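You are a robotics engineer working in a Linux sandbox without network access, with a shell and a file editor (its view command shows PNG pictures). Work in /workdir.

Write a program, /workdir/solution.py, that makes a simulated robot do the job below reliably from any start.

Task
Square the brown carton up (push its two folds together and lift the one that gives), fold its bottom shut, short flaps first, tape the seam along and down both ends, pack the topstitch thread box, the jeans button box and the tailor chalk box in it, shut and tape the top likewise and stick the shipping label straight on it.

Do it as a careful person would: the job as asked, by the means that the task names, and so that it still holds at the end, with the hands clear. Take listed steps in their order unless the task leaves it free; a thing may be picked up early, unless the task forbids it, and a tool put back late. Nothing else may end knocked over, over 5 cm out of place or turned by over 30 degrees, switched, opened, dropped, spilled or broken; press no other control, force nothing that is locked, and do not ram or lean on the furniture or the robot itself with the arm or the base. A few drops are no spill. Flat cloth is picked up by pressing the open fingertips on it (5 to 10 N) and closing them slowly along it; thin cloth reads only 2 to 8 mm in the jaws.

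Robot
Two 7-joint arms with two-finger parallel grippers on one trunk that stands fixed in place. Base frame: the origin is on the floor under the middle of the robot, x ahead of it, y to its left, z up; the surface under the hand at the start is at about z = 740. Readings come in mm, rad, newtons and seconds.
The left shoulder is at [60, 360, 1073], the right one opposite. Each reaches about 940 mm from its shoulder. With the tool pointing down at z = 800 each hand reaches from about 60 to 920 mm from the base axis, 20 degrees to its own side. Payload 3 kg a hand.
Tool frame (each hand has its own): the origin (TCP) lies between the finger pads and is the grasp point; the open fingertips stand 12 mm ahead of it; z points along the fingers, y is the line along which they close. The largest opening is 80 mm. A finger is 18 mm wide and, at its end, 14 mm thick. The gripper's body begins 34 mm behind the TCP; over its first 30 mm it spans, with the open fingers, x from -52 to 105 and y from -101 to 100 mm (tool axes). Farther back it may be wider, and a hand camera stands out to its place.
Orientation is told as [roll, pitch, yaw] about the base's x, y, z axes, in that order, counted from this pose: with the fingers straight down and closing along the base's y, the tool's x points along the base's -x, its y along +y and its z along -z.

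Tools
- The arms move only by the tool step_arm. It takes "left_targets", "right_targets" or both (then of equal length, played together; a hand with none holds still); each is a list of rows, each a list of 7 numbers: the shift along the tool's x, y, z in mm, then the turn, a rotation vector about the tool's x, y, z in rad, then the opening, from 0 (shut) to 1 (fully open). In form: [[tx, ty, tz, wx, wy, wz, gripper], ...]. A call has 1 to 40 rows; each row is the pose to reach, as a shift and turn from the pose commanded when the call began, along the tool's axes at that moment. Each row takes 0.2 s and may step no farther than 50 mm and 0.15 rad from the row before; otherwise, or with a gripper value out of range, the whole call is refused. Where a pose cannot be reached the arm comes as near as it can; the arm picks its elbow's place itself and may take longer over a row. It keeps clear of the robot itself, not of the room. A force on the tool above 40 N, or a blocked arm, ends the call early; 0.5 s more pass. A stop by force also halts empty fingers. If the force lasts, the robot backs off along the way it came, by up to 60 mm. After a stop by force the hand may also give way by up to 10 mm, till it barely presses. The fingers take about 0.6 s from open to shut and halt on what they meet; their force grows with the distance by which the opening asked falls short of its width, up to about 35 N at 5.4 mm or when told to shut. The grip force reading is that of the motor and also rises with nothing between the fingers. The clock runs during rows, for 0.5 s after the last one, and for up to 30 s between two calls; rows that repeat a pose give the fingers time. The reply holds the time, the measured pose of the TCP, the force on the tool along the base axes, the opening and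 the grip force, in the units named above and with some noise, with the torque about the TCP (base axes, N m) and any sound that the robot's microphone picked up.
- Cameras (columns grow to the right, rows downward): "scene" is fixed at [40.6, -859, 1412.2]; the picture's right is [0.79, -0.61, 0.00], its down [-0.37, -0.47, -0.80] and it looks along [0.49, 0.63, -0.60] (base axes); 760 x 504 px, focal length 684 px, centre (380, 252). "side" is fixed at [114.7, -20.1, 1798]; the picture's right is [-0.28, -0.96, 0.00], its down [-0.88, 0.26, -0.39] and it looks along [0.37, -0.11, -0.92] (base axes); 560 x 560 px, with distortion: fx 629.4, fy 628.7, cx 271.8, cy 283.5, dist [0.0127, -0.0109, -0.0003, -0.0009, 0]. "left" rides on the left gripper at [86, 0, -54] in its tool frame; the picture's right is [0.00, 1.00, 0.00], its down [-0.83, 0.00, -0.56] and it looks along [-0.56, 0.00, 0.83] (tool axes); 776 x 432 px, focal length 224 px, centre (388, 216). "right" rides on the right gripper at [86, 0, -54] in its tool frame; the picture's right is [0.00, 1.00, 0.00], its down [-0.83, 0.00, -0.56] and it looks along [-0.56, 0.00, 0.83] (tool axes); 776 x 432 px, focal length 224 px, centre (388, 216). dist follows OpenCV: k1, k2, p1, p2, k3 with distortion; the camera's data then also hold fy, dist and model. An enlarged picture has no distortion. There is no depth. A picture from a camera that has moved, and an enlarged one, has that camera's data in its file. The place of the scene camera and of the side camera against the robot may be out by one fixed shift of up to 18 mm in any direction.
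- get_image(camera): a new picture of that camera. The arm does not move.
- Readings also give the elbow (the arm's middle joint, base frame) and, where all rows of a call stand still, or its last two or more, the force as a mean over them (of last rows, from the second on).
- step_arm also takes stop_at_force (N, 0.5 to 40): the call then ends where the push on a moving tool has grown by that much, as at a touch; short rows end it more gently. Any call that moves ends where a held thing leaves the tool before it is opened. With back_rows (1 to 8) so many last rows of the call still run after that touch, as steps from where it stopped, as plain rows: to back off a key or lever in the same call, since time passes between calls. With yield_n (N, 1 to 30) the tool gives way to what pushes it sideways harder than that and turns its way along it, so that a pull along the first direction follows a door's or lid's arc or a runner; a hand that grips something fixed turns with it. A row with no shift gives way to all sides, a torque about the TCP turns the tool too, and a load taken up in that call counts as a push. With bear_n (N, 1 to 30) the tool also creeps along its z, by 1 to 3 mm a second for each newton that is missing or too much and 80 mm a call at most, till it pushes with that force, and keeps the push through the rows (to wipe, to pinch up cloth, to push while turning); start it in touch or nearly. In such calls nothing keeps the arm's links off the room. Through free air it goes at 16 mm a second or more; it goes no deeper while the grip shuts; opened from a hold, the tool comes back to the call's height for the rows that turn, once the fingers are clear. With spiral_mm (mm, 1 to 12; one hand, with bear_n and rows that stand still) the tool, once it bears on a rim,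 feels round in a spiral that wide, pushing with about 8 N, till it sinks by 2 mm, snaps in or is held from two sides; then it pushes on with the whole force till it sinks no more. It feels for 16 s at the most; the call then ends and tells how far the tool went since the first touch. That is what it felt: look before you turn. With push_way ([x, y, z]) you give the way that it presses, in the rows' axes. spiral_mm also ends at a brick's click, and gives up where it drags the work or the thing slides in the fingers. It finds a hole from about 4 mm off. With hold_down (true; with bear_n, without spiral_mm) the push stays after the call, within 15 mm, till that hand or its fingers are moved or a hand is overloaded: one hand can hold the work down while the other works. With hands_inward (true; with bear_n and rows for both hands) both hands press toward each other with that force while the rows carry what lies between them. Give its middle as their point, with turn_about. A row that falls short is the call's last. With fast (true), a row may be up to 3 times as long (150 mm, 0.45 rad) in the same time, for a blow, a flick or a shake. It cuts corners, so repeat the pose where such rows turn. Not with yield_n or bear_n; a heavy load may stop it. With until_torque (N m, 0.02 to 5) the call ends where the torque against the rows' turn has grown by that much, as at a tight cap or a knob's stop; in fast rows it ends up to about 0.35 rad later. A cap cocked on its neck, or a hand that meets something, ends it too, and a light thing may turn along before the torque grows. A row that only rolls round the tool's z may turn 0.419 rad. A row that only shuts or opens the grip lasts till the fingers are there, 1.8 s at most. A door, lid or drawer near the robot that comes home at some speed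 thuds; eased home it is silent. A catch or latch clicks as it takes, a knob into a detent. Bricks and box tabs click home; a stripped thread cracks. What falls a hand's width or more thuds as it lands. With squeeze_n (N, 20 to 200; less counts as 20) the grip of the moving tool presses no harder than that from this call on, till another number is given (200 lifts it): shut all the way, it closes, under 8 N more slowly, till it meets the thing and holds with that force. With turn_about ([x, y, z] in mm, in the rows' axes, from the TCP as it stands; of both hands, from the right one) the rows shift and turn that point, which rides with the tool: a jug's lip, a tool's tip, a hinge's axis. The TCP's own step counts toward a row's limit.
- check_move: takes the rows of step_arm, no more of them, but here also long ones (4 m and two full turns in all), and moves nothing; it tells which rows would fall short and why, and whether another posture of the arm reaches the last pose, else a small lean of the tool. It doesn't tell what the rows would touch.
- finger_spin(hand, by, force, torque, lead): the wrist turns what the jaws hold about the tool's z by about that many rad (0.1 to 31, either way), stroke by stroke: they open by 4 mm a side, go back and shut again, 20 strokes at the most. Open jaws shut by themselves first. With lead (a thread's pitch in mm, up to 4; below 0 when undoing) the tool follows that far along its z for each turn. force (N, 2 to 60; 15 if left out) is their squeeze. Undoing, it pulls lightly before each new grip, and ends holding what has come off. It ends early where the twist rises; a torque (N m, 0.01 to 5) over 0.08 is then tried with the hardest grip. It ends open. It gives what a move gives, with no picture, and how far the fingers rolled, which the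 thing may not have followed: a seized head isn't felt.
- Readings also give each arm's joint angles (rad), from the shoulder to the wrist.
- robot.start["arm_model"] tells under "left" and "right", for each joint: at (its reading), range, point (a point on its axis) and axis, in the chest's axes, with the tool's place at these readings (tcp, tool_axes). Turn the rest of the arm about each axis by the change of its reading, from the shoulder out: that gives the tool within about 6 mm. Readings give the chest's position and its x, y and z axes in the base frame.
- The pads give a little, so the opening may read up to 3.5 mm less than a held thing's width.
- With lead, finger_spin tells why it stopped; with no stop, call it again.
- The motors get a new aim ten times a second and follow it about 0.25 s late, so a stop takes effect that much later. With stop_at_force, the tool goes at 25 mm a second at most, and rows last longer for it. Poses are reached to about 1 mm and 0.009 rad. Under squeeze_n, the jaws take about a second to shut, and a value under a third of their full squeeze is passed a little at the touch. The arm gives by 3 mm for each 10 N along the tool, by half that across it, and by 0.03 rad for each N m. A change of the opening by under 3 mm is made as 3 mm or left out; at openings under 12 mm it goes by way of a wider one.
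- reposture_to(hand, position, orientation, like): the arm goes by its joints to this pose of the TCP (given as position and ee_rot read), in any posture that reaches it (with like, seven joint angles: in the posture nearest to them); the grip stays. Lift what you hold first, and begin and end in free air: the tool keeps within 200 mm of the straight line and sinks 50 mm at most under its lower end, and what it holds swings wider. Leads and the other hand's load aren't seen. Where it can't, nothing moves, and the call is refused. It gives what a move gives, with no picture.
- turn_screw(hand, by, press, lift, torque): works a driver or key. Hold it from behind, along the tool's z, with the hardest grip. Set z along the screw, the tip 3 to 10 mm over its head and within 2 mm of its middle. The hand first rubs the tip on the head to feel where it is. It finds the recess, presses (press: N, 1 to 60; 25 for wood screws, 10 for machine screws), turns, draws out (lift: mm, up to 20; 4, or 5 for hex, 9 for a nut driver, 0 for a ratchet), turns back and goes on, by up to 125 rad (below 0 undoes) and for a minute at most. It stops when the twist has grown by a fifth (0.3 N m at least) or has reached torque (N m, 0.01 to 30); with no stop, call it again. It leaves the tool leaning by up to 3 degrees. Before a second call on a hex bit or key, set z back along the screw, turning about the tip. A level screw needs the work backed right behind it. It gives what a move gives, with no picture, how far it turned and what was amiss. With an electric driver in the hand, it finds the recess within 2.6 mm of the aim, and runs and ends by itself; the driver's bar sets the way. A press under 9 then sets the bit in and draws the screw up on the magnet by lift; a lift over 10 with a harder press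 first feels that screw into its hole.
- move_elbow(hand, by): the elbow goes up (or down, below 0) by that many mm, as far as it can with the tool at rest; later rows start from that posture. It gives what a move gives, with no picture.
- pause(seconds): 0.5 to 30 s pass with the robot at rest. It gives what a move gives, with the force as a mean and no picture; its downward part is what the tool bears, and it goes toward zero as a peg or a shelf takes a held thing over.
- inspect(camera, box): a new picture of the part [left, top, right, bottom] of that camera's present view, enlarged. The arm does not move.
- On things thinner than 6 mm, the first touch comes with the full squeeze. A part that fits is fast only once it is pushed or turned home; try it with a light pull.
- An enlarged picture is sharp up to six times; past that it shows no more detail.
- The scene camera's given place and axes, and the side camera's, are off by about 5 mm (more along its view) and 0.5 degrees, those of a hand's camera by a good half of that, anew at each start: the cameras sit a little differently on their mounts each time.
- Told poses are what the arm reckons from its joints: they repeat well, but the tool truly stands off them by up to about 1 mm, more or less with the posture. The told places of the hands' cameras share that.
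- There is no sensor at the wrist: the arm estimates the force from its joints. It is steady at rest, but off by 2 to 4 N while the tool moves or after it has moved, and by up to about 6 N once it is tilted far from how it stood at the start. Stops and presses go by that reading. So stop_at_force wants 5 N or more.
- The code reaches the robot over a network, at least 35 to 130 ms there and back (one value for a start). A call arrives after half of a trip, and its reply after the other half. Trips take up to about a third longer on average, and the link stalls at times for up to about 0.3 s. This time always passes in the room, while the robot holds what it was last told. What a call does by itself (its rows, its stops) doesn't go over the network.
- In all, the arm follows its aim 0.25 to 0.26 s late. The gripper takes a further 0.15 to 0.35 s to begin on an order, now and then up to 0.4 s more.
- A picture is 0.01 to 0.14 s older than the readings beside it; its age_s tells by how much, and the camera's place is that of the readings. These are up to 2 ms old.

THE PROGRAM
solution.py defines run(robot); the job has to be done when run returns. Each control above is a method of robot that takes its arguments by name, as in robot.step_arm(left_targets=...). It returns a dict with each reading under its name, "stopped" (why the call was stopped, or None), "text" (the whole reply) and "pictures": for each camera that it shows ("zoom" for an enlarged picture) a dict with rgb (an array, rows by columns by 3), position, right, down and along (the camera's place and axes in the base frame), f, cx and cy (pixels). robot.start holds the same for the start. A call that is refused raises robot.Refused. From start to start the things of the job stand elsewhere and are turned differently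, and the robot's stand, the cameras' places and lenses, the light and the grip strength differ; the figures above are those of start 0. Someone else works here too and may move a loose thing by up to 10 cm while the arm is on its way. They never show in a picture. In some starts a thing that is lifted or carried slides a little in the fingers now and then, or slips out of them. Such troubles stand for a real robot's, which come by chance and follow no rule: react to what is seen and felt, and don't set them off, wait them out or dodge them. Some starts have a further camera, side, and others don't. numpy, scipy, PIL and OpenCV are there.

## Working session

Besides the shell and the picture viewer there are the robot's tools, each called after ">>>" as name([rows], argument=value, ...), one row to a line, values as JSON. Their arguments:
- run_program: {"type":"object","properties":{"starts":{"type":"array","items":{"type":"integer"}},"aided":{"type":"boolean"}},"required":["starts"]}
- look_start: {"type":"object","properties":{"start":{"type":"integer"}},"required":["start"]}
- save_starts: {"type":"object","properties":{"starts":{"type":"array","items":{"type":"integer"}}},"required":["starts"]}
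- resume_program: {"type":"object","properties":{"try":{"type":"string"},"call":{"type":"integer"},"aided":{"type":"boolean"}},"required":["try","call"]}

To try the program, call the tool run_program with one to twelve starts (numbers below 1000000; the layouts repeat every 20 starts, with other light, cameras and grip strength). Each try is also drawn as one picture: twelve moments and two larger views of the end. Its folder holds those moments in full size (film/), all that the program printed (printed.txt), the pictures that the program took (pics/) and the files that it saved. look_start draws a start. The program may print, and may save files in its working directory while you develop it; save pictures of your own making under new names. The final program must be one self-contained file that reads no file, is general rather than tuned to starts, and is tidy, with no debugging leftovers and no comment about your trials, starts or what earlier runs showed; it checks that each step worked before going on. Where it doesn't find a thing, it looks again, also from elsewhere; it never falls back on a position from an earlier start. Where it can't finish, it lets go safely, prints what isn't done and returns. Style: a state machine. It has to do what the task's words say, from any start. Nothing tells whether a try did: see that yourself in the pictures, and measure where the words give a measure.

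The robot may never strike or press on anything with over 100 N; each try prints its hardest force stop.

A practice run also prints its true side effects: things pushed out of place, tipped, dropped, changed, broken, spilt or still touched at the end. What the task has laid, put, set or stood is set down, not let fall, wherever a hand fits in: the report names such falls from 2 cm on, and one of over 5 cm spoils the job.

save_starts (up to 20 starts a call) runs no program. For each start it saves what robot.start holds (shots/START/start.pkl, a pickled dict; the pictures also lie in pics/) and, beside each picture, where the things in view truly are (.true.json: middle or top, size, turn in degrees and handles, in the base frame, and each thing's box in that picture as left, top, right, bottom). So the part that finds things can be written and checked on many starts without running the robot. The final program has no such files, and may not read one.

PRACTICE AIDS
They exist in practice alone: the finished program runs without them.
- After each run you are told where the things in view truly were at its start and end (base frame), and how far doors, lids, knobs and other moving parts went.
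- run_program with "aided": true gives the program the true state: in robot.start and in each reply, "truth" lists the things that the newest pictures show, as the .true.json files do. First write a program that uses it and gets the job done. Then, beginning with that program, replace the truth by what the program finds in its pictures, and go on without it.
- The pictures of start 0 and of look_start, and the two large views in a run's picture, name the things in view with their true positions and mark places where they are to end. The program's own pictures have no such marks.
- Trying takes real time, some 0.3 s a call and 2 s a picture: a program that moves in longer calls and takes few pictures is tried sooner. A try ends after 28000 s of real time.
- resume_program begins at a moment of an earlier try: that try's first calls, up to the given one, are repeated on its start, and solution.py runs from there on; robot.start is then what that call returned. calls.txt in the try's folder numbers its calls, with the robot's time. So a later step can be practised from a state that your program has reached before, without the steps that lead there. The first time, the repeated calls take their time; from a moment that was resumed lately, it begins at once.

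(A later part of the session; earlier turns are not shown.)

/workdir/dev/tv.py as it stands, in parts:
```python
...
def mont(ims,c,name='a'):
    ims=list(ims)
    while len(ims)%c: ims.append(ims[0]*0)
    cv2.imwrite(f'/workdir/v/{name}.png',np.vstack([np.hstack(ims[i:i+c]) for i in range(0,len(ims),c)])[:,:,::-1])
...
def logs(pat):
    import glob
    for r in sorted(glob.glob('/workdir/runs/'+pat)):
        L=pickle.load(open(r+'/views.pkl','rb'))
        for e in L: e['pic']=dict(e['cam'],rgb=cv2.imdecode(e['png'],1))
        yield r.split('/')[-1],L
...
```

```bash
cd /workdir; sed -n '390,740p' src/e_job.py
```

```text
        self.arms.go("left", shifted(pinch, 140 * Z - 50 * pinch.R[:, 2]), shifted(pinch, -45 * pinch.R[:, 2]))
        self.arms.go("left", pinch, speed=50)
        self.take("left", "carton", place, 1, 7)
        goal = self.work_place._replace(yaw=ACROSS)
        middle = vec(WIDTH / 2 * cos(angle), 0, 1 + WIDTH / 2 * sin(angle))
        arm, R = place.local(pinch.p) - middle, place.axes.T @ pinch.R
        poses = []
        for part, pitch, h in ((0, 0, 103), (0.1, 15, 135), (0.3, 30, 165), (0.6, 60, 178), (0.8, 90, 170), (1, 90, 170),
                               (1, 90, 136)):
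            there = place.moved(middle[0]).toward(goal, part)
            poses.append(Pose(there.world(h * Z + rot(X, -pitch) @ arm), there.axes @ rot(X, -pitch) @ R))
        self.arms.go("left", *poses, speed=80, spin=23)
        self.arms.by("left", -22 * Z, speed=25, stop_at_force=6)
        self.release("left", 40)
        self.carton_place = goal
        del self.things["flat"]
        return "short_flaps"

    # ------------------------------------------------------------ states: shutting and taping an end

    def bring(self, carton, goal):
        """Takes the standing carton by a flap and brings it to the goal."""
        start, end = carton.place, goal.facing(carton.place.yaw)
        halfway = start.toward(end, 0.5)
        if max(carton.short) < 25:
            way, distance, hinge, angles, yaw = X, LENGTH / 2, SHORT_HINGE, carton.short, 90
        else:
            way, distance, hinge, angles, yaw = Y, WIDTH / 2, LONG_HINGE, carton.long, 0
        far = int((halfway.axes @ way)[0] > 0)
        out, angle = way * (2 * far - 1), angles[far]
        pinch = Pose(out * distance + Z * (self.stance.middle + hinge + 61), down(wrap(yaw, 180, 55 - halfway.yaw)), 0)
        wide = shifted(pinch, 14 * min(0, sin(angle)) * Z - 36 * sin(angle) * out)._replace(opening=min(80, 40 + abs(angle)))
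        self.stand_aside("left")
        self.arms.travel("right", at(start, shifted(wide, 110 * Z)))
        self.arms.move(placed(only("right", wide), start), speed=80)
        self.arms.move(placed(only("right", Pose((wide.p + 2 * pinch.p) / 3, None, 24), pinch), start), speed=25)
        self.take("right", "carton", start, 1, 7)
        lift = 14 * Z * (self.stance == BOTTOM_UP)
        self.arms.by("right", lift, speed=40)
        self.arms.move([way for part in np.linspace(0, 1, 7)[1:]
                        for way in placed(only("right", shifted(pinch, lift)), start.toward(end, part))], speed=75, spin=18)
        if lift.any():
            self.arms.by("right", -lift - 2 * Z, speed=25, stop_at_force=6)
        self.release("right", 44)
        self.carton_place = goal

    def seen_at(self, goal, distance, angle):
        """The carton if it stands at the goal; otherwise it is brought there."""
        carton = self.remembered(self.see_carton)
        if carton.place.near(goal, distance, angle):
            return carton
        self.bring(carton, goal)
        return None

    def short_flaps(self):
        """Both are bent far past flat, so that they spring back to flat and no farther."""
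        if min(self.remembered(self.see_carton).short) > 86:
            return "long_flaps"
        carton = self.seen_at(self.work_place._replace(yaw=ACROSS), 40, 14)
        if carton:
            start = min(carton.short)
            ways = [short_flap_way(self.stance, start, 100, 30), short_flap_way(self.stance, start, 0, 12)]
            self.arms.move(placed(ways, carton.place))
            ways = [short_flap_way(self.stance, angle) for angle in span(start, 167, 11)]
            self.arms.move(placed(ways, carton.place), speed=40)
            self.note("short", self.arms.force("left"), self.arms.force("right"), self.flaps())
            self.arms.pause(CREASE_TIME)
            ways = [short_flap_way(self.stance, angle) for angle in span(167, 75, 13)]
            self.arms.move(placed(ways + [short_flap_way(self.stance, 75, 120, 40)], carton.place), speed=70)
        return "short_flaps"

    def long_flaps(self):
        if min(self.remembered(self.see_carton).long) > 35:
            return "tape"
        carton = self.seen_at(self.work_place, 15, 5)
        if carton:
            start = min(carton.long) - 3
            ways = [long_flap_way(self.stance, start, 110, 40), long_flap_way(self.stance, start, 0, 12 - 0.4 * min(0, start))]
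            self.arms.move(placed(ways, carton.place))
            self.arms.move(placed([long_flap_way(self.stance, angle) for angle in span(start, 97, 11)], carton.place), speed=35)
            self.note("long", self.arms.force("left"), self.arms.force("right"), self.flaps())
            self.arms.pause(CREASE_TIME)
            ways = [long_flap_way(self.stance, angle) for angle in span(97, 20, 20)]
            self.arms.move(placed(ways + [long_flap_way(self.stance, 20, 80, 40)], carton.place), speed=75)
        return "long_flaps"

    def tape(self):
        carton = self.remembered(self.see_carton)
        if min(carton.long) <= 35:
            return "long_flaps"
        if self.tape_laid and min(carton.long) > 84 and self.tape_is_whole(carton.place):
            return "turn_over" if self.stance == BOTTOM_UP else "label"
        self.take_gun()
        self.run_tape(carton.place)
        self.put_gun(self.gun_park if self.stance == BOTTOM_UP else self.gun_home)
        return "tape"

    def run_tape(self, place):
        arms, stance = self.arms, self.stance

        def gun(*stops, shift=0):
            return placed(only("right", *(shifted(gun_way(stance, stop)["right"], shift) for stop in stops)), place)

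        def roll_on_wall(stops, shifts):
            """Presses the roller on an end wall, ever harder till tape is heard to come off the roll, and rolls on."""
            for shift in shifts:
                arms.heard = ""
                arms.move(gun(stops[0], shift=shift * X), speed=12)
                arms.pause()
                self.note("wall", shift, "rip" in arms.heard, roller(), arms.force("right") - weight, arms.force("left"))
                if "rip" in arms.heard:
                    break
            arms.move(gun(*stops[1:], shift=shift * X), speed=20)

        def left(*poses):
            return placed(only("left", *poses), place)

        def roller():
            p, R, _ = arms.pose("right")
            return place.local(p + R @ GUN_GRIP.R.T @ (ROLLER - GUN_GRIP.p))

        arms.move(only("right", at(self.gun_park, shifted(GUN_GRIP, 45 * Z))) + gun(TAPE_APPROACH[0]), speed=125, spin=23)
        arms.reposture("right", arms.aim["right"], TAPE_POSTURE)
        arms.move(left(flap_press(stance, 110), flap_press(stance, 50)))
        arms.move(left(flap_press(stance, 6)), speed=30)
        arms.move(left(flap_press(stance, -8)), speed=15)
        arms.move(gun(*TAPE_APPROACH[1:]), speed=100)
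        arms.pause()
        weight, self.tape_laid = arms.force("right"), True
        roll_on_wall(TAPE_FAR_END, (0, -3, -6, -9))
        arms.move(gun(*TAPE_FAR_CORNER), speed=20)
        ease = np.clip((arms.force("right")[2] - weight[2] - 9) / 5, -2.5, 2.5) * Z
        self.note("top", roller(), arms.force("right") - weight, ease[2], arms.width("right"))
        arms.by("left", 40 * Z, speed=50)
        arms.move(left(shifted(flap_press(stance, 55), 170 * Y), edge_hold(stance, 70, 110)))
        arms.move(gun(*TAPE_TOP[:-1], shift=ease), speed=30, spin=11)
        self.note("near", roller(), arms.force("right") - weight)
        arms.move(left(edge_hold(stance, 60, 30), edge_hold(stance, 8)), speed=80)
        arms.move(left(edge_hold(stance, -11)), speed=15)
        arms.move(gun(TAPE_TOP[-1], shift=ease) + gun(*TAPE_NEAR_CORNER), speed=20, spin=14)
        roll_on_wall(TAPE_NEAR_END, (0, 2, 4))
        self.note("down", roller(), arms.force("right") - weight, arms.force("left"), arms.width("right"))
        arms.move(gun(*TAPE_CUT), speed=20, spin=9)
        arms.move([{**left(edge_hold(stance, 30))[0], **gun((-165, 40, 30))[0]}], speed=75)
        arms.move([{**left(edge_hold(stance, 110, 120))[0], **gun((-60, 80, 10, -150))[0]}], speed=150)

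    # ------------------------------------------------------------ states: turning over and packing

    def turn_over(self):
        place = self.remembered(self.see_carton).place
        first = placed([clamp_way(QUARTERS[0].start + 130 * Z, 0, 0, 140)], place)[0]
        for hand in HANDS:
            self.arms.travel(hand, first[hand], CLAMP_POSTURES[hand])
        for quarter in QUARTERS:
            def before(half):
                return placed([clamp_way(quarter.start, quarter.yaws[0], quarter.roll, half)], place)

            def after(half):
                return placed([clamp_way(quarter.end - Z, quarter.yaws[1], quarter.roll + 90, half)], place)

            self.arms.move(before(97), speed=110)
            self.arms.move(before(CLAMP), speed=25)
            self.note("clamp", self.arms.force("left"), self.arms.force("right"))
            self.arms.move(placed(quarter_turn(quarter), place), speed=70, spin=20)
            self.note("rolled", self.arms.force("left"), self.arms.force("right"))
            self.arms.move(after(CLAMP) + after(97), speed=28)
        last = QUARTERS[-1]
        self.arms.move(placed([clamp_way(last.end + 190 * Z, last.yaws[1], 180, 180)], place))
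        self.carton_place = place.moved(*last.end[:2], last.yaws[1]).moved(-50)
        self.stance, self.tape_laid = UPRIGHT, False
        self.choose_work_place()
        return "flare"

    def flare(self):
        """The long flaps are bent outward to make room for the hand that packs."""
        carton = self.remembered(self.see_carton)
        if max(carton.long) < -28:
            return "pack"
        start = max(carton.long) + 12
        self.arms.move(placed([long_flap_way(UPRIGHT, start, up, inner=True) for up in (130, 50)], carton.place))
        self.arms.move(placed([long_flap_way(UPRIGHT, start, inner=True)], carton.place), speed=75)
        self.arms.move(placed([long_flap_way(UPRIGHT, a, inner=True) for a in span(start, -75, 11)], carton.place), speed=32)
        self.note("flare", self.arms.force("left"), self.arms.force("right"), self.flaps())
        self.arms.pause(CREASE_TIME)
        ways = [long_flap_way(UPRIGHT, a, inner=True) for a in span(-75, -20, 14)]
        self.arms.move(placed(ways + [long_flap_way(UPRIGHT, -20, 80, inner=True)], carton.place), speed=70)
        return "flare"

    def pack(self):
        """The boxes go one on another in the middle, where the short flaps pass them."""
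        waiting = [name for name in GOODS if name not in self.packed]
        if not waiting:
            return "short_flaps"
        carton = self.seen_at(self.work_place._replace(yaw=ACROSS), 40, 14)
        if not carton:
            return "pack"
        name = waiting[0]
        self.stand_aside("right")
        place, offset = self.grip_good(name)
        floor = 4 + sum(GOODS[other].size[2] for other in self.packed)
        self.set_good(name, carton.place.moved(turn=-90), floor, offset)
        found = find_good(self.cameras.view("left"), name, *around(carton.place, 130), floor)
        self.note("packed", name, found and carton.place.local(found.place.world((0, 0, 0))), found and wrap(found.place.yaw - carton.place.yaw, 180))
        if not found:
            raise Setback(f"the {name} is not to be seen in the carton")
        self.packed.append(name)
        del self.things[name]
        return "pack"

    def best_grip(self, name, place):
        """The yaw and offset of the grip on a box that has the most room, and that room."""
        blocks = self.blocks(name) + ([Block(self.carton_place, 240, 260, 180)] if self.carton_place else [])
        way = heading("left", place.world((0, 0, 0)))
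        options = []
        for turn, offset in product((0, 180), (0, -8, 8, -16, 16)):
            there = place.moved(turn=turn).facing(way - 43, 360)
            if abs(there.yaw - way + 43) < 145:
                gap = clearance(there.world(hand_points(good_grip(name, offset))), blocks)
                options.append((min(gap, 12) - 0.2 * abs(offset) - 0.01 * abs(there.yaw + 110), there, offset, gap))
        return max(options)[1:]

    def grip_good(self, name):
        def hover(place):
            return at(self.best_grip(name, place)[0], shifted(good_grip(name), 150 * Z)._replace(opening=80))

        place, offset, gap = self.best_grip(name, self.close_look(name, "left", hover).place)
        if gap < 4:
            self.slide_good(name, np.empty((0, 3)))
            raise Setback(f"the {name} had to be slid free first")
        grip = good_grip(name, offset)
        self.arms.move(placed(only("left", shifted(grip, 100 * Z), shifted(grip, 25 * Z)), place))
        if self.arms.move(placed(only("left", grip), place), stop_at_force=8):
            raise Setback("the fingers came down on something")
        self.take("left", name, place, GOODS[name].size[1] - 5, GOODS[name].size[1] + 3, squeeze=20)
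        self.arms.by("left", 200 * Z, speed=125)
        return place, offset

    def set_good(self, name, place, floor, offset=0):
        grip = shifted(good_grip(name, offset), floor * Z)._replace(opening=None)
        over = at(place, shifted(grip, (205 - floor) * Z))
        start = self.held["left"].place
        halfway = Pose((self.arms.aim["left"].p + over.p) / 2, down((start.yaw + place.yaw) / 2) @ rot(Y, 15))
        self.arms.go("left", halfway, over, speed=150, spin=28)
        self.arms.move(placed(only("left", shifted(grip, 22 * Z)), place), speed=75)
        self.arms.move(placed(only("left", shifted(grip, -6 * Z)), place), speed=18, stop_at_force=6)
        self.note("set", place.local(self.arms.pose("left").p) - grip.p, self.arms.width("left"))
        self.release("left", GOODS[name].size[1] + 16)
        self.arms.by("left", (215 - floor) * Z, speed=125)
        self.arms.grip("left", 80)

    def clear_goods(self, room):
        for name in GOODS:
            if name in self.things and clearance(room, blocks_of(name, self.things[name])) < 12:
                self.slide_good(name, room)

    def slide_good(self, name, room):
        """Presses on the top of a box and slides it out of the room, to where it can be gripped."""
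        length, width, height = GOODS[name].size
        place, blocks = self.things[name], self.blocks(name)
        body = footprint(-length / 2, length / 2, -width / 2, width / 2)
        presses = [Pose(vec(0, 0, height + 12), down(turn), 24) for turn in (0, 90, 180, 270)]
        way = heading("left", place.world((0, 0, 0)))
        options = []
        for x, y in grid(span(-120, 120, 20), span(-120, 120, 20)):
            goal = Place(place.x + x, place.y + y, place.yaw)
            if self.table.x + 70 < goal.x < 640 and goal.y < self.table.y + TABLE_WIDTH - 70:
                route = [place.toward(goal, part) for part in (0.3, 0.6, 1)]
                gaps = (min(clearance(there.world(body), blocks) for there in route) + 5, self.best_grip(name, goal)[2],
                        clearance(room, blocks_of(name, goal)) - 8 if len(room) else 100)
                options.append((min(*gaps, 12) - 0.02 * np.hypot(x, y), goal))
        goal = max(options)[1]
        press = max((pose for turn, pose in zip((0, 90, 180, 270), presses) if abs(wrap(place.yaw + turn - way + 43)) < 145),
                    key=lambda pose: min(clearance(there.world(hand_points(pose)), blocks) for there in (place, goal)))
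        self.arms.travel("left", at(place, shifted(press, 150 * Z)))
        self.arms.move(placed(only("left", shifted(press, 30 * Z)), place))
        self.arms.move(placed(only("left", shifted(press, 6 * Z)), place), speed=60)
        self.arms.go("left", *[Pose()] * 9, bear_n=7)
        self.arms.by("left", vec(goal.x - place.x, goal.y - place.y, 0), speed=40, bear_n=7)
        self.arms.by("left", 100 * Z)
        self.things[name] = goal

    # ------------------------------------------------------------ states: the label

    def label(self):
        carton = self.remembered(self.see_carton)
        self.stand_aside("right")
        place = self.close_look("label", "left",
                                lambda place: look_pose(place.world((0, 0, FEEDER_HEIGHT)), place.yaw, 72, 220)).place
        R = label_hold(42)
        under = Pose(vec(12 - LABEL_SIZE[0] / 2, 0, FEEDER_HEIGHT) - 12 * R[:, 2], R, 26)
        self.arms.travel("left", at(place, shifted(under, vec(-50, 0, 120))), LABEL_POSTURE)
        self.arms.move(placed(only("left", shifted(under, -40 * X)), place), speed=100)
        self.arms.move(placed(only("left", under), place), speed=40)
        ways = only("left", shifted(under, 8 * Z), shifted(under, vec(2, 0, 11))._replace(opening=14),
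                    shifted(under, vec(5, 0, 16))._replace(opening=0))
        self.arms.move(placed(ways, place), speed=15, squeeze_n=200)
        self.arms.grip("left", 0)
        self.arms.by("left", place.axes @ vec(6, 0, 44), speed=20)
        self.arms.by("left", 110 * Z, speed=50)
        self.note("lifted", self.arms.width("left") * 10)
        found = find_label(self.cameras.view("left"), *around(place, 120))
        if found and found.score > 0.8 and found.place.near(place, 15, 10):
            raise Setback("the label stayed on its feeder")
        self.arms.move(placed(only("left", LABEL_LAYING[0]), carton.place), speed=100, spin=17)
        self.arms.move(placed(only("left", *LABEL_LAYING[1:]), carton.place), speed=25)
        self.arms.grip("left", 16)
        self.arms.move(placed(only("left", *LABEL_RETREAT), carton.place), speed=18)
        self.arms.by("left", carton.place.axes @ vec(20, 50, 80))
        return "press_label"

    def see_label(self):
        """The carton's place and that of the label on it."""
        place = self.see_carton().place
        found = best_of(find_stuck_label(view, place) for view in self.views)
        if not found:
            raise Setback("the label is not to be seen on the carton")
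        self.note("label", place.local(found.place.world((0, 0, 0))), found.place.yaw - place.yaw, found.score * 100)
        return place, found.place

    def press_label(self):
        _, label = self.see_label()
        self.stand_aside("right")
        spots = [Pose(vec(x, 0, UPRIGHT.top + 12), down(0), 36) for x in (0, 40, -40)]
        self.arms.move(placed(only("left", shifted(spots[0], 80 * Z)), label))
        for spot in spots:
            self.arms.move(placed(only("left", shifted(spot, 8 * Z)), label), speed=100)
            self.arms.move(placed(only("left", shifted(spot, -8 * Z)), label), speed=15, stop_at_force=8)
            self.note("press", label.local(self.arms.pose("left").p)[2] - spot.p[2], self.arms.force("left"))
            self.arms.by("left", 12 * Z)
        carton, label = self.see_label()
        if abs(label.yaw - carton.yaw) > 5:
            print("Not done: the label is stuck on askew.")
        return "return_gun"

    def return_gun(self):
        self.stand_aside("left")
        found = self.remembered(self.see_gun)
        if found.place.near(self.gun_home, 15, 8) and not found.extras:
            return "done"
        self.take_gun()
        self.put_gun(self.gun_home)
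        return "return_gun"

    def note(self, *words):
        pass


def run(robot):
    Job(robot).run()
```

```bash
cd /workdir; cat src/z_dev.py; cat dev/mock.py; cat dev/tv.py; cat dev/rp.py; cat dev/t36.py; cat dev/t31.py; ls runs | tail -25
```

```text
# ================================================================ dev wrapper
import pickle, time, traceback, re
LAST = {}; INHAND = {}; REPL = []
np.set_printoptions(precision=1, suppress=True, linewidth=170)
class TRD(dict):
    def __missing__(self, k):
        if self: raise KeyError(k)
        return {"now": None}
TR = TRD(); LOG = []; NCALL = [0]
def r1(v): return np.round(np.array(v, float), 1).tolist()
_call = Arms.call
def call(self, control, **a):
    NCALL[0] += 1
    r = _call(self, control, **a)
    REPL.append(dict(n=NCALL[0], control=control, state=JOB and JOB[0].state, **{k: v for k, v in r.items() if k not in ("pictures", "truth")}))
    if "truth" in r:
        self.truth = {t["name"].replace("brown carton ", ""): t for t in r["truth"]}
        for n, t in self.truth.items():
            if "centre" not in t: continue
            mine = JOB and (any(l.name.split()[-1] in n for l in JOB[0].held.values()) or n == "brown carton" or "inside" in n or any(g in n for g in JOB[0].packed))
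            if "moves" not in t and not mine and not (n == "shipping label" and JOB[0].state == "label") and n in LAST and norm(np.subtract(t["centre"], LAST[n])) > 6: print("   [%d] MOVED" % NCALL[0], n, LAST[n], t["centre"], t.get("yaw"), t.get("tilt"))
            LAST[n] = t["centre"]
        for l in (JOB[0].held.values() if JOB else ()):
            for n in list(LAST):
                if l.name.split()[-1] in n and (l.name not in GOODS or l.name == n): del LAST[n]
        TR.update(self.truth)
        for h in HANDS:
            l = JOB and JOB[0].held.get(h); n = l and {"gun": "red tape gun", "carton": "brown carton"}.get(l.name, l.name)
            if not l: INHAND.pop(h, None)
            elif n in self.truth and h + "_position" in r and n != "brown carton" and h + "_position" in r:
                p, R, _ = self.pose(h); t = self.truth[n]; q = (np.array([t["centre"]] + t.get("handles", [])[:1]) - p) @ R
                first, last = INHAND.setdefault(h, [q, q])
                if q.shape == first.shape and norm(q - last).max() > 5: INHAND[h][1] = q; print("   [%d] SLID" % NCALL[0], l.name, np.rint(q - first).astype(int).tolist(), "w", r1(self.width(h)))
    ex = [l[:110] for l in r["text"].split("\n") if l and not l.startswith(("left_", "right_", "chest", "clock", "stops so", "left joints", "right joints")) and "as much as was asked" not in l]
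    if ex and control in ("step_arm", "reposture_to", "pause"):
        if all(re.fullmatch(r"heard: (rip|snap|, )*", l) for l in ex): print(" <%s>" % "".join(w[0] for w in re.findall("rip|snap", ex[0])), end="")
        else: print("   [%d]" % NCALL[0], ex)
    if control == "step_arm" and ex and ("reach" in r["text"] or r["stopped"]) and "as much" not in r["text"]:
        print("      ", *[(r1(r[h + "_position"]), r1(r[h + "_ft_force"]), np.round(r[h + "_joint angles"], 2).tolist()) for h in HANDS])
    return r
Arms.call = call
_view = Cameras.view
def view(self, hand, points=None):
    v = _view(self, hand, points)
    LOG.append(dict(n=NCALL[0], hand=hand, state=JOB[0].state, cam={k: x for k, x in v.picture.items() if k != "rgb"}, png=cv2.imencode(".png", v.picture["rgb"])[1],
                    opening=self.arms.width(hand), mount=self.mounts[hand], truth=dict(TR), seen=list(getattr(self.arms, "truth", {})), stance=tuple(JOB[0].stance),
                    guess=JOB[0].carton_place and tuple(JOB[0].carton_place), things={k: tuple(p) for k, p in JOB[0].things.items()}, table=JOB[0].table and tuple(JOB[0].table)))
    return v
Cameras.view = view
JOB = []
class Stop(Exception): pass
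def true_things(T):
    P = lambda n, dy=0: Place(*T[n]["centre"][:2], T[n]["yaw"] + dy) if n in T else None
    return dict(gun=P("red tape gun"), label=P("shipping label", 90), flat=P("brown carton"), **{n: P(n) for n in GOODS})
def true_carton(T, stance, guess):
    e = "bottom" if stance[0] > 100 else "top"
    F = {n: T[f"{n} {e} flap"] for n in ("front", "back", "left", "right")}; P = {n: np.array(f["pivot"], float) for n, f in F.items()}
    c = (P["front"] + P["back"]) / 2; d = P["right"] - P["left"]; place = Place(c[0], c[1], np.degrees(np.arctan2(d[1], d[0]))).facing(-36)
    L = {n: place.local(p) for n, p in P.items()}
    s = sorted(("left", "right"), key=lambda n: L[n][0]); l = sorted(("front", "back"), key=lambda n: L[n][1])
    return Carton(place, (L[l[1]][0] - L[l[0]][0]) / 154, [F[n]["now"] for n in s], [F[n]["now"] for n in l], 1), L[l[0]][2]
def diff(a, b, per=360): return r1([a.x - b.x, a.y - b.y, wrap(a.yaw - b.yaw, per)]) if a and b else None
class Dev(Job):
    state = ""
    def note(self, *w):
        t = " ".join(str(np.rint(x).astype(int).tolist()).replace(" ", "") if isinstance(x, (np.ndarray, float)) else str(x) for x in w)
        NOTES.append("[%d] %s" % (NCALL[0], t))
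        if VERBOSE or w[0] in SHOW: print("  ", t)
    def flaps(self):
        e = "bottom" if self.stance[0] > 100 else "top"
        return [TR.get(f"{n} {e} flap", {}).get("now") for n in ("left", "right", "front", "back")], TR.get("right wall", {}).get("now")
    def see_lying(self):
        f = Job.see_lying(self); t = true_things(TR)["flat"] if TR else None
        e = diff(f.place, t) + [r1(f.angle - TR.get("right wall", {"now": 2})["now"])] if t else [0]
        print(" lying", np.rint([*f.place, f.angle]).astype(int).tolist(), *(["s%.2f" % f.score, "err", e] if max(map(abs, e)) > 2.5 or f.score < 0.62 else []), end=" "); return f
    def see_carton(self):
        f = Job.see_carton(self)
        try: t, h = true_carton(TR, self.stance, self.carton_place); e = diff(f.place, t.place, 180) + [float(max(abs(np.r_[f.short, f.long] - np.r_[t.short, t.long])[2 * (min(t.long) > 35):]))]
        except KeyError: e = [0]
        if VERBOSE or max(map(abs, e[:3])) > 2.5 or e[-1] > 6 or f.score < 0.58: print("   carton", r1(f.place), np.rint([f.skew, *f.short, *f.long]).astype(int).tolist(), "s%.2f" % f.score, "err", r1(e))
        return f
    def close_look(self, name, *a):
        p = Job.close_look(self, name, *a); e = diff(p.place, true_things(TR)[name], 180 if name in GOODS else 360) or [0]
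        if VERBOSE or max(map(abs, e)) > 3 or (name == "gun" and self.gun_home and not p.place.near(self.gun_park, 10, 5) and not p.place.near(self.gun_home, 10, 5)): print("   close", name, r1(p.place), p.extras, "err", e)
        return p
    def take(self, hand, name, *a, **k):
        Job.take(self, hand, name, *a, **k)
        if name == "gun" and not self.gun_home: print(" grip", r1(self.arms.reply["right_gripper_force"]), end=" ")
    def choose_work_place(self):
        Job.choose_work_place(self); print("   work place", r1(self.work_place))
    def drag_flat(self, a, b):
        print("   drag to", r1(b)); Job.drag_flat(self, a, b)
def wrap_state(name):
    def f(self):
        print("[%d]%s" % (NCALL[0], "" if name == self.state else " " + name), end=""); self.state = name
        SNAP[NCALL[0]] = (name, {k: v for k, v in self.__dict__.items() if k not in ("arms", "cameras", "last_look", "survey", "views")}, self.cameras.mounts, dict(self.arms.aim))
        SNAP[NCALL[0]] = plain(SNAP[NCALL[0]])
        if name in STOP: raise Stop()
        try: nxt = getattr(Job, name)(self)
        except Setback:
            FAILS.append(name)
            Image.fromarray(self.arms.call("get_image", camera="scene")["pictures"]["scene"]["rgb"]).save("fail%d.png" % len(FAILS))
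            if len(FAILS) > MAXFAIL: traceback.print_exc(limit=-3); raise Stop()
            raise
        if name == "survey":
            print("   table", r1(self.table), "leaflet", self.things.get("leaflet") and r1(self.things["leaflet"]), )
            print("   err", np.abs([diff(self.things[n], p, 180 if n in GOODS else 360) or [0] * 3 for n, p in true_things(TR).items()]).max(0))
        return nxt
    setattr(Dev, name, f)
def plain(x):
    if isinstance(x, Place): return "Place(%r,%r,%r)" % tuple(map(float, x))
    if isinstance(x, Stance): return "Stance(%r,%r)" % tuple(x)
    if isinstance(x, Load): return "Load(%s,%s,%s)" % tuple(map(plain, x))
    if isinstance(x, Pose): return "Pose(%s,%s,%s)" % tuple(map(plain, x))
    if isinstance(x, np.ndarray): return "np.array(%r)" % x.tolist()
    if isinstance(x, dict): return "{%s}" % ",".join("%r:%s" % (k, plain(v)) for k, v in x.items())
    if isinstance(x, (list, tuple)): return ("[%s]" if isinstance(x, list) else "(%s,)") % ",".join(map(plain, x))
    return repr(x.item() if isinstance(x, np.generic) else x)
from PIL import Image
SNAP = {}; FAILS = []; NOTES = []; SHOW = ("tape", "label", "packed")
for _n in STATES: wrap_state(_n)
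def run(robot):
    if RESUME: robot.start["pictures"] = {h: robot.get_image(camera=h)["pictures"][h] for h in HANDS}
    job = Dev(robot); JOB.append(job)
    if RESUME:
        NCALL[0], (name, d, job.cameras.mounts, aim) = RESUME
        job.__dict__.update(d); job.survey = lambda: name; NCALL[0] += 2
        for h in HANDS: job.arms.aim[h] = job.arms.aim[h]._replace(opening=aim[h].opening)
    try: experiment(job) if 'experiment' in globals() else job.run()
    except Stop: print("stopped")
    except Exception: traceback.print_exc(limit=-4, file=__import__("sys").stdout)
    print("END t=%.0f calls=%d fails=%s" % (job.arms.reply["clock"], NCALL[0], FAILS))
    open("notes.txt", "w").write("\n".join(NOTES) + "\n"); pickle.dump(LOG, open("views.pkl", "wb")); pickle.dump(SNAP, open("snap.pkl", "wb")); pickle.dump(REPL, open("replies.pkl", "wb"))
# runs solution.py against a kinematic mock with scripted perception; catches Python errors. args: layout [fail-probability seed]
import pickle,sys,os,json,numpy as np,random,io,contextlib
src=open('/workdir/solution.py').read(); G={}; exec(src,G); globals().update(G)
LAY={s%20:{k:Place(*map(float,v)) for k,v in l.items()} for s,l in pickle.load(open('/workdir/data/lay.pkl','rb')).items()}
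S0=pickle.load(open('/workdir/shots/7/start.pkl','rb')); os.makedirs('/tmp/mock',exist_ok=True); os.chdir('/tmp/mock')
TRUE=list({e['name']:e for e in pickle.load(open('/workdir/runs/065_start7/views.pkl','rb'))[-1]['truth'].values()}.values())
def trial(lay,P,seed):
    rnd=random.Random(seed); L=dict(LAY[lay]); W=dict(angle=2,short=0,long=0,tape=False); job=[None]
    class Robot:
        class Refused(Exception): pass
        start=dict(S0)
        def __init__(s): s.r={k:v for k,v in S0.items() if k!='pictures'}; s.r.update(text='',stopped=None)
        def rep(s,**k): return {**s.r,'text':'heard: rip' if rnd.random()<.0 else '','truth':TRUE,**k}
        def set(s,h,p,R): s.r[h+'_position']=list(p); s.r[h+'_ee_rot']=Rotation.from_matrix(R@down(0)).as_euler('xyz')
        def step_arm(s,**a):
            for h in HANDS:
                rows=a.get(h+'_targets')
                if not rows: continue
                assert len(rows)<=40; prev=np.zeros(6)
                for r in np.array(rows):
                    assert norm(r[:3]-prev[:3])<=50.01 and norm(rotvec(Rotation.from_rotvec(prev[3:6]).as_matrix().T@Rotation.from_rotvec(r[3:6]).as_matrix()))<=.1501,(r,prev); prev=r
                R=Rotation.from_euler('xyz',s.r[h+'_ee_rot']).as_matrix()@down(0)
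                s.set(h,s.r[h+'_position']+R@r[:3],R@Rotation.from_rotvec(r[3:6]).as_matrix())
                j=job[0]; fr=sys._getframe(); names=[]
                while fr: names.append(fr.f_code.co_name); nm=fr.f_locals.get('name'); names+=[nm] if isinstance(nm,str) else []; fr=fr.f_back
                if r[6]>0: s.r[h+'_grip_width']=80*r[6]
                elif 'take' in names or 'label' in names:
                    s.r[h+'_grip_width']=22 if 'take_gun' in names else next((GOODS[n].size[1] for n in names if n in GOODS),0.4 if 'label' in names else 3)
            if rnd.random()<P: return s.rep(stopped='x',text=rnd.choice(['stopped','the held thing left the tool']))
            if a.get('stop_at_force') and ('square_up' in names and len(a)==2 and a['stop_at_force']==6): return s.rep(stopped='t',text='as much as was asked')
            return s.rep()
        def reposture_to(s,hand,position,orientation,like): s.set(hand,position,Rotation.from_euler('xyz',orientation).as_matrix()@down(0)); return s.rep()
        def pause(s,seconds): return s.rep()
        def get_image(s,camera): return s.rep(pictures={camera:S0['pictures'][camera]})
        def inspect(s,camera,box): return s.rep(pictures={'zoom':S0['pictures'][camera]})
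    class Wi: share=1
    F=lambda p: None if rnd.random()<3*P else Fit(p,[],.9,[Wi])
    init=Job.__init__
    def spy(self,r): init(self,r); job[0]=self
    G['Job'].__init__=spy
    def cur(n): return job[0].things.get(n,L[n])
    for n in FINDERS: G['FINDERS'][n]=lambda *a,n=n,**k:F(cur(n))
    def progress(state,**new):
        if rnd.random()>3*P and state in CALLED: W.update(new); CALLED.discard(state)
    CALLED=set()
    def lying(*a):
        progress('square_up',angle=90); return None if rnd.random()<3*P else Lying(cur('flat'),W['angle'],.9)
    def carton(views,guess,stance):
        progress('turn_over',short=0,long=0,tape=False); progress('flare',long=-40); progress('short_flaps',short=96); progress('long_flaps',long=52)
        return None if rnd.random()<3*P else Carton(guess,0,(W['short'],)*2,(W['long'],)*2,.9)
    def sealed(views,guess,stance): return None if rnd.random()<3*P else Carton(guess,0,(90,90),(90,90),.9)
    pause=Arms.pause
    def sp(self,seconds=.6):
        if seconds>2: CALLED.add(sys._getframe(1).f_code.co_name)
        pause(self,seconds)
    G['Arms'].pause=sp
    to=Job.turn_over
    def turn(self): r=to(self); W.update(short=0,long=0); return r
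    G['Job'].turn_over=turn
    G.update(find_table=lambda v:L['table'],find_leaflet=lambda *a:L.get('leaflet'),find_pads=lambda *a:None,calibrate=lambda s,p:({h:np.zeros(6) for h in HANDS},{n:f.place for _,n,f in s}),
      find_lying=lying,find_carton=carton,find_sealed=sealed,tape_share=lambda *a:float(rnd.random()>3*P),find_good=lambda v,n,*a:F(job[0].carton_place.moved(turn=-90)),
      find_label=lambda *a:None,find_stuck_label=lambda v,p:F(p.moved(25,34)))
    exec(open('/workdir/dev/mock_more.py').read(),{**globals(),**locals()})
    out=io.StringIO()
    if 'FAILS' in G: G['FAILS'].clear(); G['JOB'].clear(); G['LOG'].clear(); G['MAXFAIL']=999
    try:
        with contextlib.redirect_stdout(out),contextlib.redirect_stderr(out): G['run'](Robot())
    finally: G['Job'].__init__=init; G['Arms'].pause=pause; G['Job'].turn_over=to
    t=out.getvalue()
    print(lay,P,seed,'ERROR '+t[t.index('Traceback'):][:900] if 'Traceback' in t else 'ok '+str([l[:70] for l in t.splitlines() if 'Not done' in l]),t[-60:].strip().splitlines()[-1:])
for a in sys.argv[1:] or ['7,0,0']:
    l,p,s=a.split(','); trial(int(l),float(p),int(s))
import pickle,sys,time
for f in ('a_geom','b_vision'): exec(open(f'/workdir/src/{f}.py').read())
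np.set_printoptions(precision=1,suppress=True,linewidth=170)
M0=np.zeros(6)
def err(f,t,dy=0,per=360):
    if f is None: return 'NONE'.ljust(22)
    return '%5.1f %5.1f %5.1f s%.2f'%(f.place.x-t['centre'][0],f.place.y-t['centre'][1],wrap(f.place.yaw-t['yaw']-dy,per),f.score)
def draw(view,model,vals,im=None,col=(0,255,0)):
    im=view.picture['rgb'].copy() if im is None else im
    for u,v in Wire(view,model,np.array(vals,float)).pixels(np.array(vals,float)): cv2.circle(im,(int(u*16),int(v*16)),10,col,-1,cv2.LINE_AA,4)
    return im
def mont(ims,c,name='a'):
    ims=list(ims)
    while len(ims)%c: ims.append(ims[0]*0)
    cv2.imwrite(f'/workdir/v/{name}.png',np.vstack([np.hstack(ims[i:i+c]) for i in range(0,len(ims),c)])[:,:,::-1])
def data():
    for s in range(20,40):
        if s!=37: yield s,pickle.load(open(f'/workdir/data/s{s}.pkl','rb'))

def logs(pat):
    import glob
    for r in sorted(glob.glob('/workdir/runs/'+pat)):
        L=pickle.load(open(r+'/views.pkl','rb'))
        for e in L: e['pic']=dict(e['cam'],rgb=cv2.imdecode(e['png'],1))
        yield r.split('/')[-1],L
def true_things(T):
    P = lambda n, dy=0: Place(*T[n]["centre"][:2], T[n]["yaw"] + dy) if n in T else None
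    return dict(gun=P("red tape gun"), label=P("shipping label", 90), flat=P("brown carton"), **{n: P(n) for n in GOODS})
def r1(v,n=1): return np.round(np.array(v,float),n).tolist()
def diff(a, b, per=360): return r1([a.x - b.x, a.y - b.y, wrap(a.yaw - b.yaw, per)]) if a and b else None
def true_carton(T, stance):
    e = "bottom" if stance[0] > 100 else "top"
    F = {n: T[f"{n} {e} flap"] for n in ("front", "back", "left", "right")}; P = {n: np.array(f["pivot"], float) for n, f in F.items()}
    c = (P["front"] + P["back"]) / 2; d = P["right"] - P["left"]; place = Place(c[0], c[1], np.degrees(np.arctan2(d[1], d[0]))).facing(-36)
    L = {n: place.local(p) for n, p in P.items()}
    s = sorted(("left", "right"), key=lambda n: L[n][0]); l = sorted(("front", "back"), key=lambda n: L[n][1])
    return place, [np.degrees((L[l[1]][0] - L[l[0]][0]) / 154)]+[F[n]["now"] for n in s+l]
def pairs(pat):
    for r,L in logs(pat):
        for a,b in zip(L,L[1:]):
            if a['hand']=='left' and b['hand']=='right' and b['n']==a['n']+1 and a['state']!='survey':
                yield r,b,[View(e['pic'],e['mount'],e['opening']) for e in (a,b)]
import pickle,sys,numpy as np
np.set_printoptions(suppress=True,linewidth=200)
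R=pickle.load(open(f'/workdir/runs/{sys.argv[1]}/replies.pkl','rb')); h={'l':'left','r':'right'}[sys.argv[4]]
for r in R:
    if int(sys.argv[2])<=r['n']<=int(sys.argv[3]) and h+'_position' in r: print(r['n'],r['control'][:5],r['clock'],np.rint(r[h+'_position']).astype(int),np.rint(np.degrees(r[h+'_ee_rot'])).astype(int),np.rint(r[h+'_ft_force']).astype(int),r[h+'_grip_width'],np.round(r[h+'_joint angles'],1) if len(sys.argv)>5 else '')
exec(open('/workdir/dev/tv.py').read())
ch=lambda c:-np.diff(np.log(c),axis=-1)
for r,L in logs(sys.argv[1]):
  for h in HANDS:
    E=[e for e in L if e['state']=='survey' and e['hand']==h and e['table']]
    if not E: continue
    e=E[0] if h=='left' else E[-1]; v=View(e['pic'],M0,80); T=true_things(e['truth']); out=[]
    P=Plan(v,(e['table'][0]+20,e['table'][0]+400),(-500,250),0,6); tab=np.median(P.chroma[P.valid],0)
    for n in GOODS:
        l,w,hh=GOODS[n].size
        if T[n] is None: continue
        pts=lambda d:T[n].world(np.insert(outline(l-d,w-d),2,hh,1))
        if not v.shows(pts(5)).all(): continue
        wh=v.sample(v.project(pts(19))); rim=v.sample(v.project(pts(5)))
        out.append('%s w%s %3d r%s'%(n[:3],str(r1(np.median(ch(wh),0),2)).replace(' ',''),np.median(wh[:,0]),str(r1(np.median(ch(rim),0),1)).replace(' ','')))
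    print(r[-2:],h[0],'tab',r1(tab,2),*out)
exec(open('/workdir/dev/tv.py').read())
for r,L in logs(sys.argv[1]):
    V=[View(e['pic'],M0) for e in L if e['hand']=='right' and e['state']=='survey'][:2]
    t=find_table(V); out=[]
    for W in (V,V[:1],V[1:]):
        xs,s=straight_edges(W,(180,520),(t.y+15,t.y+290),0)
        pk=[i for i in range(1,len(s)-1) if s[i]>=s[max(0,i-3):i+4].max() and s[i]>0.032]
        out.append(' '.join('%d:%d'%(xs[i],1000*s[i]) for i in pk[-4:]))
    print(r[4:],int(t.x),*out,sep=' | ')
068_start18
069_start18
070_start18
071_start18
072_start14
072_start18
072_start41
072_start43
072_start44
072_start45
072_start46
072_start49
073_start46
074_start46
075_start14
076_start14
076_start18
076_start45
076_start50
076_start51
076_start52
076_start53
076_start55
076_start56
076_start57
```

```bash
cd /workdir; cat > dev/t37.py <<'E'
exec(open('/workdir/dev/tv.py').read())
ims=[]
for r,L in list(logs('076_start55'))+list(logs('076_start57')):
    E=[e for e in L if e['hand']=='right' and e['state']=='survey'][:3]
    ims.append([e['pic']['rgb'] for e in E][:2])
mont([i for p in ims for i in p],2)
E
python3 dev/t37.py; cat runs/076_start55/printed.txt | head -20; cat runs/076_start57/printed.txt | head -20; cat dev/t27.py; ls data
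```

```text
[0] surveysurvey: the edges of the table are not to be seen
[13]survey: the edges of the table are not to be seen
[24]survey: the edges of the table are not to be seen
[35]   table [252.0, -835.0, 0.0] leaflet [784.0, -193.0, 0.0]
   err [1.9 1.8 0.3]
[53] park_gun grip 29.8 [65] place_flat lying [400, -144, -80, 2]    drag to [450.0, -240.0, -100.0]
[74] lying [446, -234, -99, 2] [82] square_up[95] lying [446, -236, -99, 90] [103] stand_up   work place [490.0, -270.0, 18.0]
[112] short_flaps[122][128] long_flaps[140][150][156] tape <r> <rr> <r> <rrrrrr> <r> <r> <rr> <s>   [190] ['heard: thud', 'stopped in row 11 (right hand): the held thing left the tool; the commanded pose is now the measured one']
       ([438.8, -83.4, 1042.9], [-1.1, 0.5, 2.3], [0.74, -0.02, 0.15, 2.35, 0.74, 0.31, -1.0]) ([479.6, -567.7, 1179.7], [0.3, 0.8, -1.2], [0.05, 0.1, -0.7, 1.69, 0.38, 1.97, -0.11])
tape: what the hand held slipped out
[195]   carton [412.9, -139.6, 13.7] [0, 90, 90, 90, 90] s0.55 err [-39.6, -9.6, -0.3, 0.4]
   tape 87 0 88
   close gun [671.6, -321.3, 298.8] True err [-0.4, 1.7, 0.8]
   [219] ['the right forearm leant on something, up to 17 N']
   [220] ['the right forearm leant on something, up to 21 N']
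   [221] ['the right forearm leant on something, up to 19 N']
   [222] ['the right forearm leant on something, up to 17 N']
   [223] SLID gun [[1, -1, 7], [1, -1, 6]] w 22.1
   [224] SLID gun [[-57, 0, 3], [-20, -1, 12]] w 22.1
   [226] SLID gun [[142, 0, -129], [46, -1, -39]] w 22.1
[0] surveysurvey: the edges of the table are not to be seen
[13]survey: not found: jeans button box
[39]survey: not found: jeans button box
[58]survey: not found: jeans button box
[77]Traceback (most recent call last):
  File "solution.py", line 1940, in f
    try: nxt = getattr(Job, name)(self)
               ~~~~~~~~~~~~~~~~~~^^^^^^
  File "solution.py", line 1308, in survey
    raise Setback(f"not found: {', '.join(set(FINDERS) - set(best))}")
<run_path>.Setback: not found: jeans button box
stopped
END t=198 calls=95 fails=['survey', 'survey', 'survey', 'survey', 'survey']
exec(open('/workdir/dev/tv.py').read())
ims=[]
for r,L in logs(sys.argv[1]):
    V=[View(e['pic'],M0) for e in L if e['hand']=='right' and e['state']=='survey'][:int(sys.argv[2])]
    t=find_table(V[:2]) if len(V)>1 else find_table(V)
    for v in V:
        p=Plan(v,(130,670),(-1050,-300),0,3); im=(np.clip(np.exp(p.log)*p.valid[...,None],0,255)).astype('uint8').copy()
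        if t: cv2.circle(im,(int((t.y+1050)/3),int((t.x-130)/3)),3,(0,255,0),1)
        im=np.ascontiguousarray(im[::-1,::-1]); cv2.putText(im,r.split('start')[1],(4,14),0,.5,(0,255,0),1); ims.append(im)
mont(ims,int(sys.argv[3]))
lay.pkl
s20.pkl
s21.pkl
s22.pkl
s23.pkl
s24.pkl
s25.pkl
s26.pkl
s27.pkl
s28.pkl
s29.pkl
s30.pkl
s31.pkl
s32.pkl
s33.pkl
s34.pkl
s35.pkl
s36.pkl
s38.pkl
s39.pkl
```

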